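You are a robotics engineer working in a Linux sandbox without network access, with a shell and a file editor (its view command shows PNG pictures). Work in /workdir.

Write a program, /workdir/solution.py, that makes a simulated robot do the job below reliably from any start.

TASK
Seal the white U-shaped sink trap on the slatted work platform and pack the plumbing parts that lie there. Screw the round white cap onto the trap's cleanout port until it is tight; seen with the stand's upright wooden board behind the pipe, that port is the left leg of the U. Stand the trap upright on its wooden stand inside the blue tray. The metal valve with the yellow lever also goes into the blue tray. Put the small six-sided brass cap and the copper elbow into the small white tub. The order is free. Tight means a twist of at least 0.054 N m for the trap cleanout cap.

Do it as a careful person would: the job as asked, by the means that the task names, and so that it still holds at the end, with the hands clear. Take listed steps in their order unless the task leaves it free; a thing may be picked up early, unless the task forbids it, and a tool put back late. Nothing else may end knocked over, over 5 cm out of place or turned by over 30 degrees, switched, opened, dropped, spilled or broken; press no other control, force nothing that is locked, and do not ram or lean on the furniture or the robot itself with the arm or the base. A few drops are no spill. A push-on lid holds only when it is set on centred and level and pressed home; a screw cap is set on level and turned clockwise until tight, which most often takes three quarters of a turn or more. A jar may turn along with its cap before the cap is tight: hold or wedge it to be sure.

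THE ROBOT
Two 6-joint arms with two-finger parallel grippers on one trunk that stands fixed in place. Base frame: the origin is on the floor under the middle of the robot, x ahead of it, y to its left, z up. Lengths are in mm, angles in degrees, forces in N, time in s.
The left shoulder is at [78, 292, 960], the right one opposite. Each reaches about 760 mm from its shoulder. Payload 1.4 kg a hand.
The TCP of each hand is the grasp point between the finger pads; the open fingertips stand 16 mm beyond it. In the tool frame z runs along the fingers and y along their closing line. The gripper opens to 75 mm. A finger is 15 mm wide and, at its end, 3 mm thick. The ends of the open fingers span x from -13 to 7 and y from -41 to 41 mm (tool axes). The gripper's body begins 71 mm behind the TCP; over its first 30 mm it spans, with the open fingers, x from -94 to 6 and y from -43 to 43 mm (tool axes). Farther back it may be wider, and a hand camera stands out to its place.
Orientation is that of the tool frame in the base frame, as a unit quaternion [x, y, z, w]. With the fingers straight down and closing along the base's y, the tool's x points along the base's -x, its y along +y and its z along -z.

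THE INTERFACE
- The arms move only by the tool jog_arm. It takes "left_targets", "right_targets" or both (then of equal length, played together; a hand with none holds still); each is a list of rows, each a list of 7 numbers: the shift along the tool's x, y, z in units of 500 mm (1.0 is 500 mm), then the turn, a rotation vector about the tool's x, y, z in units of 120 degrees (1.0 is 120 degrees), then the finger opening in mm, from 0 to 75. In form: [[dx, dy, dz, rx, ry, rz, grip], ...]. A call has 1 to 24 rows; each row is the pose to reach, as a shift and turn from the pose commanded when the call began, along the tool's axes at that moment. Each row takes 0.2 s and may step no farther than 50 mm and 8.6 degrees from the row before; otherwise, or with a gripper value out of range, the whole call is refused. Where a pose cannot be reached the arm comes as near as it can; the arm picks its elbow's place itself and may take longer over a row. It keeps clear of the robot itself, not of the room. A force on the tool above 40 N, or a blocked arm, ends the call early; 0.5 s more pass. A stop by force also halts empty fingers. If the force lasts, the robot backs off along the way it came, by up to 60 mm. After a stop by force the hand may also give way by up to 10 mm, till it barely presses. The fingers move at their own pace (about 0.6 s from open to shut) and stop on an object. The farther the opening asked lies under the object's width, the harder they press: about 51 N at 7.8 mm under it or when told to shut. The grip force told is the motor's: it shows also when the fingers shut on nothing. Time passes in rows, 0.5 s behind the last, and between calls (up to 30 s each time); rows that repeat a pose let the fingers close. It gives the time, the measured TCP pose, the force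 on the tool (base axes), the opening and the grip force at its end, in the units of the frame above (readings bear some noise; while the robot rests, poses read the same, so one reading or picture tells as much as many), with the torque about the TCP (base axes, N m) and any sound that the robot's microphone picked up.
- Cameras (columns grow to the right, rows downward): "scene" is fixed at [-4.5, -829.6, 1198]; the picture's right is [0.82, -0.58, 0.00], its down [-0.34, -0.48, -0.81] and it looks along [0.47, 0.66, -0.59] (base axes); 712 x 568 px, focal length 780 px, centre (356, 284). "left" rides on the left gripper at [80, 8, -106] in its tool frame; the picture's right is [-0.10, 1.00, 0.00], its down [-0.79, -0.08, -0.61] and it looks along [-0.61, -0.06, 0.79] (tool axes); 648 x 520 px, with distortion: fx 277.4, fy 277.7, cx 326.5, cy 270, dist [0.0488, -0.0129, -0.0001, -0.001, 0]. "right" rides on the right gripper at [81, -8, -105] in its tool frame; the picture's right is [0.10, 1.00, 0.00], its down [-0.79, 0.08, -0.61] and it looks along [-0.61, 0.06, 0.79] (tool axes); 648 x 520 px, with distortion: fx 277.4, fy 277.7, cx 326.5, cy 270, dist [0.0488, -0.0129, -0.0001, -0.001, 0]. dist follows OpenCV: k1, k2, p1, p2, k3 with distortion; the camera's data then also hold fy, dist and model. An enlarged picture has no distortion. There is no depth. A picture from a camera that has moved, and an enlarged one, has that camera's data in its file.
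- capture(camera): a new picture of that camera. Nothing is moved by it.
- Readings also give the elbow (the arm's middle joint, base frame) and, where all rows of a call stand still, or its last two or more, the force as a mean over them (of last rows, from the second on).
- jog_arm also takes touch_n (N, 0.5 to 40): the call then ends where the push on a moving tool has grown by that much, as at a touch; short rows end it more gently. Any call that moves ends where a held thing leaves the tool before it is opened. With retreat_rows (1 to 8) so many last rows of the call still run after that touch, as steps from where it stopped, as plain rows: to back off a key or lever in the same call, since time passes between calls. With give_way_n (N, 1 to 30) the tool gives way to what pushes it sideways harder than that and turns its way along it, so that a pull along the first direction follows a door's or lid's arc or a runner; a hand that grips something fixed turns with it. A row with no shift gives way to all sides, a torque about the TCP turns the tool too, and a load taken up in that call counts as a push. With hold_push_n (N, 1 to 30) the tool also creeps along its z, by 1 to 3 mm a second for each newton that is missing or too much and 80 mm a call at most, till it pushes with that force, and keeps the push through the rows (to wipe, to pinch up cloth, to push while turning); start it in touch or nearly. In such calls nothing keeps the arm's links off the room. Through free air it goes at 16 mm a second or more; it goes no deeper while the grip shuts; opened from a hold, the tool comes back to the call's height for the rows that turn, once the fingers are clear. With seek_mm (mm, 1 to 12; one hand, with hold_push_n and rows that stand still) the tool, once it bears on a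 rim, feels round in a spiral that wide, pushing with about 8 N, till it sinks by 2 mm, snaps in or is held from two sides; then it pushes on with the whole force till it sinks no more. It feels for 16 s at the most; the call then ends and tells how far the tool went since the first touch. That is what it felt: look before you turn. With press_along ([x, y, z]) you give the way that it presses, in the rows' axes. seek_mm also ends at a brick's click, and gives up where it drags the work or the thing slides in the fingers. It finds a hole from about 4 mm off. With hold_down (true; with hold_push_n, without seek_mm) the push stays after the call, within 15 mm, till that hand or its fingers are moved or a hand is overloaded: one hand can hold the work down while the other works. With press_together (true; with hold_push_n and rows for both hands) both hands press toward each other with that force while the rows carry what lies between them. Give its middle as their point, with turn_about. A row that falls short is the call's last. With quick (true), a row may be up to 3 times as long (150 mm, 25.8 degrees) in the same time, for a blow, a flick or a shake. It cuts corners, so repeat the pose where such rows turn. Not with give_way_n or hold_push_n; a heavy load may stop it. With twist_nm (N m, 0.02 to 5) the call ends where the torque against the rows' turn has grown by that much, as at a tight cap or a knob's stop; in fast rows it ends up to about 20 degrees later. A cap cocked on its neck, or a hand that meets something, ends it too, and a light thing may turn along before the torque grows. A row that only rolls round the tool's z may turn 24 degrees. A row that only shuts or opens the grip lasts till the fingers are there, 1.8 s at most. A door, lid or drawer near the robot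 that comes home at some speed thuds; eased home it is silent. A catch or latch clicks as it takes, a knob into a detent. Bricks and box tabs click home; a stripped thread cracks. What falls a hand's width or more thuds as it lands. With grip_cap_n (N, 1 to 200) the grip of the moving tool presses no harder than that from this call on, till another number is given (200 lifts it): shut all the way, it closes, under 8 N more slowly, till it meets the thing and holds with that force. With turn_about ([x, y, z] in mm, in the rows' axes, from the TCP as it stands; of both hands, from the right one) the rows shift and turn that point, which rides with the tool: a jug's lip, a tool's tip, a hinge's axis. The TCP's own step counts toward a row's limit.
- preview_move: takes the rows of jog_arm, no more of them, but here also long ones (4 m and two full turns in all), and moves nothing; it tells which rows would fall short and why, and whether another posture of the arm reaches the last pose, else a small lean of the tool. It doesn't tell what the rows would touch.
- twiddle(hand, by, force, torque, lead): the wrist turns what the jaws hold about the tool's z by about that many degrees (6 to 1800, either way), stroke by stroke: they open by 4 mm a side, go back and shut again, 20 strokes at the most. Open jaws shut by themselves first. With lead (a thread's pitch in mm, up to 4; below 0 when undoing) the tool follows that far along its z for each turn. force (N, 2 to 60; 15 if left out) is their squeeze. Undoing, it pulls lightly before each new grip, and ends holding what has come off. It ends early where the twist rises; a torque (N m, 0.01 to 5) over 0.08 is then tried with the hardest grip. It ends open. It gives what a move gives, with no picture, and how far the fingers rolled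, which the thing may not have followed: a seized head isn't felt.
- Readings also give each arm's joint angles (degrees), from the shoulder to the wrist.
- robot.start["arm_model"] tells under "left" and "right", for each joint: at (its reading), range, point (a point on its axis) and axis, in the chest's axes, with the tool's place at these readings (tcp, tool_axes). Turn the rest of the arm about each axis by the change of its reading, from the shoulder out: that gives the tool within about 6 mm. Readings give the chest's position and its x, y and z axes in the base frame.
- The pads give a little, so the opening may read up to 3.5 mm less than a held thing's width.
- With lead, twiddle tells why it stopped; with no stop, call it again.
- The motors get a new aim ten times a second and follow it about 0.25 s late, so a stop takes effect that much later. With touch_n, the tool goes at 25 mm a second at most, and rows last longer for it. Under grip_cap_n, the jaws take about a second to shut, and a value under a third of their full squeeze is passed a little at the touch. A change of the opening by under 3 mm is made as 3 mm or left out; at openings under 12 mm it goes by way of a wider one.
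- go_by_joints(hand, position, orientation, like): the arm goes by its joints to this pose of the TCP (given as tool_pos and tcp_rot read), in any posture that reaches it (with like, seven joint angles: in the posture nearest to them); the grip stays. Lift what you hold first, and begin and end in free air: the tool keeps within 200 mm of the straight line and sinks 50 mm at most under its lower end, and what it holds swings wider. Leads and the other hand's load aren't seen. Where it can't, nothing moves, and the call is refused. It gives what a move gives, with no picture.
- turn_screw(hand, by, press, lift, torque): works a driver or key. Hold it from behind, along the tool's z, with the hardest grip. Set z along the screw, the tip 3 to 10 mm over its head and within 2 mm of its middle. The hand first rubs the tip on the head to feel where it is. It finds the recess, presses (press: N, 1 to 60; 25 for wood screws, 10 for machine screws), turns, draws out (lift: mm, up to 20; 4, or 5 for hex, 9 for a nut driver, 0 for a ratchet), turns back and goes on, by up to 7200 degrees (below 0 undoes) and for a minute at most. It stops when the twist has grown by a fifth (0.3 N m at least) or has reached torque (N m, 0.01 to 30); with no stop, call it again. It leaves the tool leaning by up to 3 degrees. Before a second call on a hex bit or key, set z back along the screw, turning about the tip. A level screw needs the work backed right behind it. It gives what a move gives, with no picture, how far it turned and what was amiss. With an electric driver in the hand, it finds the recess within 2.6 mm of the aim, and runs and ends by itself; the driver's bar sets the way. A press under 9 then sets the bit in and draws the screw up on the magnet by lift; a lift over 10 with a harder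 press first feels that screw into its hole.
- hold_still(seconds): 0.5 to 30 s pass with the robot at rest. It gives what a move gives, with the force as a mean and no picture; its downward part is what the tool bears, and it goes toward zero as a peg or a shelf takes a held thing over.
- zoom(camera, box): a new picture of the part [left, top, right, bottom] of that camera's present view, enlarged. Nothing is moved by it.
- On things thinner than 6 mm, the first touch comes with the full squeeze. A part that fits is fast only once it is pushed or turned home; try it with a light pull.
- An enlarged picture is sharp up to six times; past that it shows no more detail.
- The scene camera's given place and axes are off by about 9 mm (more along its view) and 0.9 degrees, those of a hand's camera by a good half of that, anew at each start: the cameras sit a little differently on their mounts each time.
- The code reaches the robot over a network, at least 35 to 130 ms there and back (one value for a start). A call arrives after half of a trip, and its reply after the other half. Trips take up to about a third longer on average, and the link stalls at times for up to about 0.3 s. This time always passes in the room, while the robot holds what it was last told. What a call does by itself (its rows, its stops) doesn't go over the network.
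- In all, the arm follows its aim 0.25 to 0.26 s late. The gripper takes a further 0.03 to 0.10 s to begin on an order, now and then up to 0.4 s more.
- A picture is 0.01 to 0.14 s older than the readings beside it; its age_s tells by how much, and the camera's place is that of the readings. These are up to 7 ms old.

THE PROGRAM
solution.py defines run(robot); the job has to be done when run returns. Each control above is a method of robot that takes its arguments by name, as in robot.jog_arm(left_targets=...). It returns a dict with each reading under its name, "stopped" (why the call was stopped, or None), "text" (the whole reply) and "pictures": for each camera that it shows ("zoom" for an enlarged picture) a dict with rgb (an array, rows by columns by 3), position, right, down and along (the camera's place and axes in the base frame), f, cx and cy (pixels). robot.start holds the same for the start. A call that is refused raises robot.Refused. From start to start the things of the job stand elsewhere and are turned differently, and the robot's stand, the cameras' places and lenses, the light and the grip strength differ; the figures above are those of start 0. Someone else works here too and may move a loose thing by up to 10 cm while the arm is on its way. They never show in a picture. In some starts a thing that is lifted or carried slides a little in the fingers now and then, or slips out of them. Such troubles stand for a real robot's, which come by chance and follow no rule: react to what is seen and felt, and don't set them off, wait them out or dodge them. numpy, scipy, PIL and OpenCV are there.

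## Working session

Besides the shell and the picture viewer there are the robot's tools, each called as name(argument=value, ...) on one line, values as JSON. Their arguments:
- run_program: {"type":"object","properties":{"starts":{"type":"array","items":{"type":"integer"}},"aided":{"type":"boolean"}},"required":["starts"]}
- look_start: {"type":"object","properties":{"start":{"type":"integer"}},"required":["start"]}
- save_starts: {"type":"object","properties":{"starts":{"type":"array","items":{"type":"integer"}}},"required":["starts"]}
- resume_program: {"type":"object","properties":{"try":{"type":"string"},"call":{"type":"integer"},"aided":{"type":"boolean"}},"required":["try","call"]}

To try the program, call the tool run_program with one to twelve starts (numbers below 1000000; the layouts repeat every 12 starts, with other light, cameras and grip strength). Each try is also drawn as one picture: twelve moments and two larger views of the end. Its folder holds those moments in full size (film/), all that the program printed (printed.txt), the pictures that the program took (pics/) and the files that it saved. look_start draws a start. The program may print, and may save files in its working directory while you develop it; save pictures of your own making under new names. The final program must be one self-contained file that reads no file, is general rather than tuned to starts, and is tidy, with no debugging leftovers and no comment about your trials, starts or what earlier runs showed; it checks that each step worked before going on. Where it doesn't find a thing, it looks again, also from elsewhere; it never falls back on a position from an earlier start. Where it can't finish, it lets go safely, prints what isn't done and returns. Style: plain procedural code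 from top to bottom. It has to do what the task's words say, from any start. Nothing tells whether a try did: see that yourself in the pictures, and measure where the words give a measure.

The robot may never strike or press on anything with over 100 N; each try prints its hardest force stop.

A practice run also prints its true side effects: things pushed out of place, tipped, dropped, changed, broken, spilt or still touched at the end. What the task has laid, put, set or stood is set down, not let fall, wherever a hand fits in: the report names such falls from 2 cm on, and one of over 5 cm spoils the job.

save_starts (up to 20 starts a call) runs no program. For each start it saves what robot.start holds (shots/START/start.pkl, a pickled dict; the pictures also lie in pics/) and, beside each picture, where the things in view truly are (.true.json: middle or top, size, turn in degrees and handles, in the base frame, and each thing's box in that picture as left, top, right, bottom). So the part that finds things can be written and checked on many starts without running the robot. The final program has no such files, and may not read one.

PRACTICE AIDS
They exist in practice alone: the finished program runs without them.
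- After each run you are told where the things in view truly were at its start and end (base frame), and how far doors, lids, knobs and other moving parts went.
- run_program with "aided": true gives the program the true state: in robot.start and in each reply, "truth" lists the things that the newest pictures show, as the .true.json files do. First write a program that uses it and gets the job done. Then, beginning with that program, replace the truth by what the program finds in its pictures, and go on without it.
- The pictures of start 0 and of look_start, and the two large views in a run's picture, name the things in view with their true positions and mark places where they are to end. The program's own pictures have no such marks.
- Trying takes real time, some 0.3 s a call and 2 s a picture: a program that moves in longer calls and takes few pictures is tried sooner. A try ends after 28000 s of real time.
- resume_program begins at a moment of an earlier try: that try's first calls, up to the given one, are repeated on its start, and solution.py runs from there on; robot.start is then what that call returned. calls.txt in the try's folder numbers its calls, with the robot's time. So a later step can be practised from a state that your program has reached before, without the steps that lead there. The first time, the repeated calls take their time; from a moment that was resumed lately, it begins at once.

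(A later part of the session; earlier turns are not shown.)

run_program(starts=[48,49,50,51,53,56,57,59], aided=true)

```text
start 48: the program ran to its end; ended at 395 s after 202 calls; force stops 0; side effects: p trap was dropped, not set down; slip nut was dropped, not set down; sink trap was let fall 8 cm into its place; picture: runs/025_start48/film.png
truly, at the start (base frame, mm): sink trap middle [451.0, -105.0, 565.0], turned -79.0 degrees; parts tray top [581.0, -391.0, 503.0], turned -78.0 degrees; brass test cap middle [356.0, 226.0, 510.0], turned 83.0 degrees; small white tub middle [636.0, 260.0, 525.0], turned 179.0 degrees; copper elbow middle [371.0, 144.0, 512.0], turned -54.0 degrees; ball valve middle [564.0, 124.0, 522.0], turned -19.0 degrees; parts tray middle [581.0, -391.0, 530.0], turned -78.0 degrees; trap cleanout cap middle [420.0, 30.0, 509.0], turned 0.0 degrees; ball valve lever middle [578.0, 119.0, 548.0], turned to 0.0 degrees (shut 90.0, open 0.0); work platform middle [503.0, -51.0, 460.0], turned 90.0 degrees
truly, at the end (base frame, mm): sink trap middle [509.0, -141.0, 565.0], turned -112.0 degrees; parts tray top [542.0, -428.0, 503.0], turned -78.0 degrees; brass test cap middle [490.0, 25.0, 513.0], turned -138.0 degrees; small white tub middle [636.0, 260.0, 525.0], turned 179.0 degrees; copper elbow middle [371.0, 144.0, 512.0], turned -54.0 degrees; ball valve middle [504.0, 169.0, 522.0], turned -88.0 degrees; parts tray middle [542.0, -428.0, 530.0], turned -78.0 degrees; work platform middle [503.0, -51.0, 460.0], turned 90.0 degrees; trap cleanout cap middle [414.0, -291.0, 509.0], turned 1.0 degrees; ball valve lever middle [505.0, 154.0, 548.0], turned to 0.0 degrees (shut 90.0, open 0.0)
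truly, parts that move: ball valve lever turns from 90 (shut) to 0 (open) degrees: 0 at the start, 0 to 0 on the way, 0 at the end
[36] DROP valve 92 tilt 0 z 522.0 found True
[63] DROP brass cap 91 tilt 90 z 513.0 found False
[87] DROP white cap 159 tilt 0 z 509.0 found True
[108] DROP valve 93 tilt 0 z 522.0 found True
[129] DROP white cap 131 tilt 0 z 509.0 found True
[139] Trouble: the left arm was held up (stopped in row 3 (left hand): the held thing left the tool; the commanded pose is now the measured one)
[169] DROP white cap 158 tilt 0 z 509.0 found True
[185] DROP trap 54 tilt 0 z 565.0 found True
[202] DROP trap 84 tilt 0 z 565.0 found True
turned 0 tight False real 700 cpu 47

start 49: the program ran to its end; ended at 387 s after 209 calls; force stops 0; side effects: p trap was dropped, not set down; slip nut was dropped, not set down; sink trap was let fall 8 cm into its place; picture: runs/025_start49/film.png
truly, at the start (base frame, mm): sink trap middle [541.0, -108.0, 565.0], turned -69.0 degrees; parts tray top [583.0, -265.0, 503.0], turned -178.0 degrees; brass test cap middle [452.0, 134.0, 510.0], turned -178.0 degrees; small white tub middle [594.0, 250.0, 525.0], turned 141.0 degrees; copper elbow middle [469.0, 357.0, 513.0], turned -169.0 degrees; ball valve middle [565.0, 50.0, 522.0], turned 56.0 degrees; parts tray middle [583.0, -265.0, 530.0], turned -178.0 degrees; ball valve lever middle [573.0, 62.0, 548.0], turned to 0.0 degrees (shut 90.0, open 0.0); trap cleanout cap middle [420.0, 30.0, 509.0], turned 0.0 degrees; work platform middle [503.0, -51.0, 460.0], turned 90.0 degrees
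truly, at the end (base frame, mm): sink trap middle [459.0, -103.0, 565.0], turned -159.0 degrees; parts tray top [583.0, -265.0, 503.0], turned -178.0 degrees; brass test cap middle [454.0, 154.0, 510.0], turned 148.0 degrees; small white tub middle [594.0, 250.0, 525.0], turned 141.0 degrees; copper elbow middle [469.0, 357.0, 513.0], turned -169.0 degrees; ball valve middle [564.0, 90.0, 522.0], turned -19.0 degrees; parts tray middle [583.0, -265.0, 530.0], turned -178.0 degrees; work platform middle [503.0, -51.0, 460.0], turned 90.0 degrees; trap cleanout cap middle [411.0, 46.0, 509.0], turned 28.0 degrees; ball valve lever middle [578.0, 85.0, 548.0], turned to 0.0 degrees (shut 90.0, open 0.0)
truly, parts that move: ball valve lever turns from 90 (shut) to 0 (open) degrees: 0 at the start, 0 to 0 on the way, 0 at the end
[26] Trouble: the valve has to be taken another way
[52] DROP brass cap 77 tilt 0 z 510.0 found True
[71] DROP white cap 141 tilt 0 z 509.0 found True
[92] DROP valve 60 tilt 0 z 522.0 found True
[112] DROP brass cap 69 tilt 180 z 510.0 found True
[133] DROP white cap 99 tilt 0 z 509.0 found True
[152] DROP valve 62 tilt 0 z 522.0 found True
[170] DROP white cap 137 tilt 0 z 509.0 found True
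[191] DROP trap 50 tilt 0 z 565.0 found True
[209] DROP trap 86 tilt 0 z 565.0 found True
turned 0 tight False real 702 cpu 53

start 50: the program ran to its end; ended at 351 s after 205 calls; force stops 0; side effects: sink trap was let fall 4 cm into its place; picture: runs/025_start50/film.png
truly, at the start (base frame, mm): sink trap middle [568.0, -11.0, 565.0], turned 150.0 degrees; parts tray top [472.0, -216.0, 503.0], turned -170.0 degrees; brass test cap middle [544.0, 198.0, 510.0], turned 82.0 degrees; small white tub middle [583.0, 405.0, 525.0], turned 108.0 degrees; copper elbow middle [444.0, 351.0, 512.0], turned -161.0 degrees; ball valve middle [526.0, 130.0, 522.0], turned -18.0 degrees; parts tray middle [472.0, -216.0, 530.0], turned -170.0 degrees; ball valve lever middle [540.0, 125.0, 548.0], turned to 0.0 degrees (shut 90.0, open 0.0); trap cleanout cap middle [420.0, 80.0, 509.0], turned 0.0 degrees; work platform middle [503.0, -1.0, 460.0], turned 90.0 degrees
truly, at the end (base frame, mm): sink trap middle [562.0, 49.0, 565.0], turned 154.0 degrees; parts tray top [472.0, -216.0, 503.0], turned -170.0 degrees; brass test cap middle [442.0, 178.0, 510.0], turned 127.0 degrees; small white tub middle [583.0, 405.0, 525.0], turned 108.0 degrees; copper elbow middle [444.0, 351.0, 512.0], turned -161.0 degrees; ball valve middle [411.0, 228.0, 522.0], turned 23.0 degrees; parts tray middle [472.0, -216.0, 530.0], turned -170.0 degrees; trap cleanout cap middle [386.0, 37.0, 509.0], turned 0.0 degrees; work platform middle [503.0, -1.0, 460.0], turned 90.0 degrees; ball valve lever middle [424.0, 234.0, 548.0], turned to 0.0 degrees (shut 90.0, open 0.0)
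truly, parts that move: ball valve lever turns from 90 (shut) to 0 (open) degrees: 0 at the start, 0 to 0 on the way, 0 at the end; inner pantry tall right door turns from 0 (shut) to 95 (open) degrees: 0 at the start, 0 to 0 on the way, 0 at the end
[36] DROP valve 96 tilt 0 z 522.0 found True
[54] DROP brass cap 50 tilt 0 z 510.0 found True
[72] DROP white cap 99 tilt 0 z 509.0 found True
[90] DROP valve 58 tilt 0 z 522.0 found True
[113] DROP brass cap 68 tilt 180 z 510.0 found True
[131] DROP white cap 101 tilt 0 z 509.0 found True
[154] DROP valve 47 tilt 0 z 522.0 found True
[170] DROP white cap 118 tilt 0 z 509.0 found True
[187] DROP trap 57 tilt 0 z 565.0 found True
[205] DROP trap 43 tilt 0 z 565.0 found True
turned 0 tight False real 646 cpu 49

start 51: the program ran to its end; ended at 392 s after 219 calls; force stops 0; side effects: p trap was dropped, not set down; slip nut was dropped, not set down; sink trap was let fall 9 cm into its place; picture: runs/025_start51/film.png
truly, at the start (base frame, mm): sink trap middle [425.0, -57.0, 565.0], turned -98.0 degrees; parts tray top [554.0, -365.0, 503.0], turned -18.0 degrees; brass test cap middle [436.0, 229.0, 510.0], turned -55.0 degrees; small white tub middle [561.0, 353.0, 525.0], turned -30.0 degrees; copper elbow middle [369.0, 318.0, 512.0], turned 41.0 degrees; ball valve middle [589.0, 174.0, 522.0], turned -167.0 degrees; parts tray middle [554.0, -365.0, 530.0], turned -18.0 degrees; ball valve lever middle [575.0, 171.0, 548.0], turned to 0.0 degrees (shut 90.0, open 0.0); trap cleanout cap middle [420.0, 80.0, 509.0], turned 0.0 degrees; work platform middle [503.0, -1.0, 460.0], turned 90.0 degrees
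truly, at the end (base frame, mm): sink trap middle [392.0, -72.0, 565.0], turned -90.0 degrees; parts tray top [554.0, -365.0, 503.0], turned -18.0 degrees; brass test cap middle [466.0, 224.0, 510.0], turned -14.0 degrees; small white tub middle [561.0, 353.0, 525.0], turned -30.0 degrees; copper elbow middle [369.0, 318.0, 512.0], turned 41.0 degrees; ball valve middle [569.0, 117.0, 522.0], turned 137.0 degrees; parts tray middle [554.0, -365.0, 530.0], turned -18.0 degrees; work platform middle [503.0, -1.0, 460.0], turned 90.0 degrees; trap cleanout cap middle [462.0, 124.0, 509.0], turned -1.0 degrees; ball valve lever middle [558.0, 127.0, 548.0], turned to 0.0 degrees (shut 90.0, open 0.0)
truly, parts that move: ball valve lever turns from 90 (shut) to 0 (open) degrees: 0 at the start, 0 to 0 on the way, 0 at the end; inner pantry tall right door turns from 0 (shut) to 95 (open) degrees: 0 at the start, 0 to 0 on the way, 0 at the end; work platform far legs turns from 0 (shut) to 104 (open) degrees: -0 at the start, -0 to -0 on the way, -0 at the end
[37] DROP valve 49 tilt 0 z 522.0 found True
[55] DROP brass cap 71 tilt 0 z 510.0 found True
[72] DROP white cap 133 tilt 0 z 509.0 found True
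[89] DROP valve 85 tilt 0 z 522.0 found True
[108] DROP brass cap 98 tilt 0 z 510.0 found True
[124] DROP white cap 152 tilt 0 z 509.0 found True
[145] DROP valve 65 tilt 0 z 522.0 found True
[166] DROP brass cap 44 tilt 0 z 510.0 found True
[185] DROP white cap 97 tilt 0 z 509.0 found True
[203] DROP trap 88 tilt 0 z 565.0 found True
[219] DROP trap 73 tilt 0 z 565.0 found True
turned 0 tight False real 723 cpu 52

start 53: the program ran to its end; ended at 475 s after 240 calls; force stops 0; side effects: p trap was dropped, not set down; sink trap was let fall 8 cm into its place; picture: runs/025_start53/film.png
truly, at the start (base frame, mm): sink trap middle [595.0, -106.0, 565.0], turned 110.0 degrees; parts tray top [466.0, -370.0, 503.0], turned 117.0 degrees; brass test cap middle [359.0, 85.0, 510.0], turned 110.0 degrees; small white tub middle [618.0, 257.0, 525.0], turned -114.0 degrees; copper elbow middle [376.0, 165.0, 512.0], turned -124.0 degrees; ball valve middle [523.0, 100.0, 522.0], turned -137.0 degrees; parts tray middle [466.0, -370.0, 530.0], turned 117.0 degrees; ball valve lever middle [512.0, 90.0, 548.0], turned to 0.0 degrees (shut 90.0, open 0.0); trap cleanout cap middle [420.0, 30.0, 509.0], turned 0.0 degrees; work platform middle [503.0, -51.0, 460.0], turned 90.0 degrees
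truly, at the end (base frame, mm): sink trap middle [558.0, -88.0, 565.0], turned -133.0 degrees; parts tray top [466.0, -370.0, 503.0], turned 117.0 degrees; brass test cap middle [409.0, 54.0, 510.0], turned 102.0 degrees; small white tub middle [618.0, 257.0, 525.0], turned -114.0 degrees; copper elbow middle [376.0, 165.0, 512.0], turned -124.0 degrees; ball valve middle [455.0, 209.0, 522.0], turned -91.0 degrees; parts tray middle [466.0, -370.0, 530.0], turned 117.0 degrees; work platform middle [503.0, -51.0, 460.0], turned 90.0 degrees; trap cleanout cap middle [389.0, -182.0, 509.0], turned -1.0 degrees; ball valve lever middle [455.0, 194.0, 548.0], turned to 0.0 degrees (shut 90.0, open 0.0)
truly, parts that move: ball valve lever turns from 90 (shut) to 0 (open) degrees: 0 at the start, 0 to 0 on the way, 0 at the end; work platform far legs turns from 0 (shut) to 104 (open) degrees: -0 at the start, -0 to -0 on the way, -0 at the end; outer pantry tall left door turns from 0 (shut) to 95 (open) degrees: 0 at the start, 0 to 0 on the way, 0 at the end; inner pantry tall right door turns from 0 (shut) to 95 (open) degrees: 0 at the start, 0 to 0 on the way, 0 at the end
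[36] DROP valve 93 tilt 0 z 522.0 found True
[59] DROP brass cap 98 tilt 0 z 510.0 found True
[79] DROP white cap 88 tilt 0 z 509.0 found True
[102] DROP valve 83 tilt 0 z 522.0 found False
[109] Trouble: the fingers have not got hold of the brass cap
[133] DROP white cap 82 tilt 0 z 509.0 found True
[159] DROP valve 96 tilt 0 z 522.0 found True
[177] DROP brass cap 77 tilt 180 z 510.0 found True
[199] DROP white cap 86 tilt 0 z 509.0 found True
[220] DROP trap 85 tilt 0 z 565.0 found True
[240] DROP trap 61 tilt 0 z 565.0 found True
turned 0 tight False real 835 cpu 55

start 56: the program ran to its end; ended at 428 s after 226 calls; force stops 0; side effects: slip nut was dropped, not set down; p trap was dropped, not set down; sink trap was let fall 7 cm into its place; picture: runs/025_start56/film.png
truly, at the start (base frame, mm): sink trap middle [501.0, -59.0, 565.0], turned -76.0 degrees; parts tray top [556.0, -377.0, 503.0], turned 115.0 degrees; brass test cap middle [362.0, 195.0, 510.0], turned -170.0 degrees; small white tub middle [555.0, 302.0, 525.0], turned -110.0 degrees; copper elbow middle [444.0, 212.0, 512.0], turned -148.0 degrees; ball valve middle [583.0, 105.0, 522.0], turned 32.0 degrees; parts tray middle [556.0, -377.0, 530.0], turned 115.0 degrees; trap cleanout cap middle [420.0, 80.0, 509.0], turned 0.0 degrees; ball valve lever middle [596.0, 113.0, 548.0], turned to 0.0 degrees (shut 90.0, open 0.0); work platform middle [503.0, -1.0, 460.0], turned 90.0 degrees
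truly, at the end (base frame, mm): sink trap middle [468.0, -79.0, 565.0], turned 20.0 degrees; parts tray top [556.0, -377.0, 503.0], turned 115.0 degrees; brass test cap middle [549.0, 139.0, 510.0], turned -134.0 degrees; small white tub middle [555.0, 302.0, 525.0], turned -110.0 degrees; copper elbow middle [444.0, 212.0, 512.0], turned -148.0 degrees; ball valve middle [413.0, 92.0, 522.0], turned -45.0 degrees; parts tray middle [556.0, -377.0, 530.0], turned 115.0 degrees; ball valve lever middle [423.0, 81.0, 548.0], turned to 0.0 degrees (shut 90.0, open 0.0); work platform middle [503.0, -1.0, 460.0], turned 90.0 degrees; trap cleanout cap middle [417.0, -217.0, 509.0], turned 22.0 degrees
truly, parts that move: ball valve lever turns from 90 (shut) to 0 (open) degrees: 0 at the start, 0 to 0 on the way, 0 at the end; inner pantry tall right door turns from 0 (shut) to 95 (open) degrees: 0 at the start, 0 to 0 on the way, 0 at the end
[23] Trouble: the valve has to be taken another way
[48] DROP brass cap 88 tilt 0 z 510.0 found True
[69] DROP white cap 153 tilt 0 z 509.0 found True
[90] DROP valve 95 tilt 0 z 522.0 found True
[109] DROP brass cap 66 tilt 0 z 510.0 found True
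[131] DROP white cap 93 tilt 0 z 509.0 found True
[153] DROP valve 55 tilt 0 z 522.0 found True
[171] DROP brass cap 96 tilt 0 z 510.0 found True
[189] DROP white cap 123 tilt 0 z 509.0 found True
[207] DROP trap 74 tilt 0 z 565.0 found True
[226] DROP trap 63 tilt 0 z 565.0 found True
turned 0 tight False real 724 cpu 51

start 57: the program ran to its end; ended at 359 s after 197 calls; force stops 0; side effects: p trap was dropped, not set down; slip nut was dropped, not set down; sink trap was let fall 8 cm into its place; picture: runs/025_start57/film.png
truly, at the start (base frame, mm): sink trap middle [550.0, -98.0, 565.0], turned 65.0 degrees; parts tray top [428.0, -443.0, 503.0], turned 73.0 degrees; brass test cap middle [412.0, 53.0, 510.0], turned 144.0 degrees; small white tub middle [488.0, 199.0, 525.0], turned 89.0 degrees; copper elbow middle [406.0, 175.0, 512.0], turned -5.0 degrees; ball valve middle [489.0, 100.0, 522.0], turned -176.0 degrees; parts tray middle [428.0, -443.0, 530.0], turned 73.0 degrees; ball valve lever middle [474.0, 99.0, 548.0], turned to 0.0 degrees (shut 90.0, open 0.0); trap cleanout cap middle [420.0, -20.0, 509.0], turned 0.0 degrees; work platform middle [503.0, -101.0, 460.0], turned 90.0 degrees
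truly, at the end (base frame, mm): sink trap middle [506.0, -107.0, 565.0], turned 67.0 degrees; parts tray top [427.0, -445.0, 503.0], turned 73.0 degrees; brass test cap middle [401.0, 43.0, 513.0], turned -47.0 degrees; small white tub middle [488.0, 199.0, 525.0], turned 89.0 degrees; copper elbow middle [406.0, 175.0, 512.0], turned -5.0 degrees; ball valve middle [512.0, -315.0, 516.0], turned 137.0 degrees; parts tray middle [427.0, -445.0, 530.0], turned 73.0 degrees; work platform middle [503.0, -101.0, 460.0], turned 90.0 degrees; trap cleanout cap middle [415.0, -241.0, 509.0], turned 23.0 degrees; ball valve lever middle [485.0, -323.0, 509.0], turned to 0.0 degrees (shut 90.0, open 0.0)
truly, parts that move: ball valve lever turns from 90 (shut) to 0 (open) degrees: 0 at the start, 0 to 0 on the way, 0 at the end; outer pantry tall left door turns from 0 (shut) to 95 (open) degrees: 0 at the start, 0 to 0 on the way, 0 at the end; inner pantry tall right door turns from 0 (shut) to 95 (open) degrees: 0 at the start, 0 to 0 on the way, 0 at the end
[36] DROP valve 89 tilt 0 z 522.0 found True
[59] DROP brass cap 91 tilt 90 z 513.0 found True
[76] DROP white cap 157 tilt 0 z 509.0 found True
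[93] DROP valve 42 tilt 0 z 522.0 found True
[111] DROP white cap 136 tilt 0 z 509.0 found True
[135] DROP valve 81 tilt 105 z 516.0 found False
[153] DROP white cap 120 tilt 0 z 509.0 found True
[173] DROP trap 60 tilt 0 z 565.0 found True
[197] DROP trap 81 tilt 0 z 565.0 found True
turned 0 tight False real 642 cpu 51

start 59: the program ran to its end; ended at 421 s after 230 calls; force stops 0; side effects: p trap was dropped, not set down; slip nut was dropped, not set down; sink trap was let fall 5 cm into its place; picture: runs/025_start59/film.png
truly, at the start (base frame, mm): sink trap middle [385.0, -116.0, 565.0], turned -12.0 degrees; parts tray top [479.0, -328.0, 503.0], turned 13.0 degrees; brass test cap middle [305.0, 124.0, 510.0], turned -97.0 degrees; small white tub middle [345.0, 264.0, 525.0], turned 0.0 degrees; copper elbow middle [335.0, 377.0, 513.0], turned 46.0 degrees; ball valve middle [549.0, 153.0, 522.0], turned 98.0 degrees; parts tray middle [479.0, -328.0, 530.0], turned 13.0 degrees; work platform middle [453.0, -51.0, 460.0], turned 90.0 degrees; trap cleanout cap middle [370.0, 30.0, 509.0], turned 0.0 degrees; ball valve lever middle [547.0, 168.0, 548.0], turned to 0.0 degrees (shut 90.0, open 0.0)
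truly, at the end (base frame, mm): sink trap middle [464.0, -109.0, 565.0], turned -1.0 degrees; parts tray top [479.0, -328.0, 503.0], turned 13.0 degrees; brass test cap middle [538.0, 174.0, 510.0], turned -74.0 degrees; small white tub middle [401.0, 213.0, 525.0], turned 0.0 degrees; copper elbow middle [335.0, 377.0, 513.0], turned 46.0 degrees; ball valve middle [508.0, 59.0, 522.0], turned 158.0 degrees; parts tray middle [479.0, -328.0, 530.0], turned 13.0 degrees; ball valve lever middle [494.0, 65.0, 548.0], turned to 0.0 degrees (shut 90.0, open 0.0); work platform middle [453.0, -51.0, 460.0], turned 90.0 degrees; trap cleanout cap middle [332.0, 49.0, 509.0], turned 0.0 degrees
truly, parts that move: ball valve lever turns from 90 (shut) to 0 (open) degrees: 0 at the start, 0 to 0 on the way, 0 at the end; inner pantry tall right door turns from 0 (shut) to 95 (open) degrees: 0 at the start, 0 to 0 on the way, 0 at the end; inner pantry tall left door turns from 0 (shut) to 95 (open) degrees: 0 at the start, 0 to 0 on the way, 0 at the end
[33] Trouble: the left arm was held up (stopped in row 6 (left hand): the held thing left the tool; the commanded pose is now the measured one)
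[60] DROP brass cap 61 tilt 0 z 510.0 found True
[80] DROP white cap 126 tilt 0 z 509.0 found True
[97] DROP valve 45 tilt 0 z 522.0 found True
[108] Trouble: the left arm was held up (stopped in row 2 (left hand): the held thing left the tool; the commanded pose is now the measured one)
[132] DROP white cap 122 tilt 0 z 509.0 found True
[149] DROP valve 63 tilt 0 z 522.0 found True
[167] DROP brass cap 86 tilt 0 z 510.0 found True
[185] DROP white cap 127 tilt 0 z 509.0 found True
[211] DROP trap 62 tilt 0 z 565.0 found True
[230] DROP trap 54 tilt 0 z 565.0 found True
turned 0 tight False real 700 cpu 56
```

```bash
cd /workdir; wc -l src/*; cat mk.sh; ps aux | grep -c "p2.py"; grep -c . /tmp/p2a.txt; grep BAD -A1 /tmp/p2a.txt | head -30
```

```text
  311 src/a_geometry.py
  349 src/b_vision.py
  127 src/c_arm.py
  227 src/d_plan.py
  149 src/e_look.py
  443 src/f_task.py
 1606 total
#!/bin/sh
cd /workdir; if [ "$1" = final ]; then cat src/[a-z]_*.py > solution.py; else cat src/[a-z]_*.py dev/hook.py > solution.py; fi; python -c "import solution" && wc -l solution.py
2
93
17 BAD elbow:l216t10 brass:l127t0f16 valve IMPOSSIBLE trap:r48t27> white:l9t27 screw124 trap:r200t27 24s
     {'tray': (589, -278, -103), 'trap': (546, 2, -7), 'tub': (541, 276, -136), 'valve': (662, 95, -55), 'white cap': (425, 80, -172), 'elbow': (423, 338, 53), 'brass cap': (411, 269, -22)} [ 553 -101]
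```

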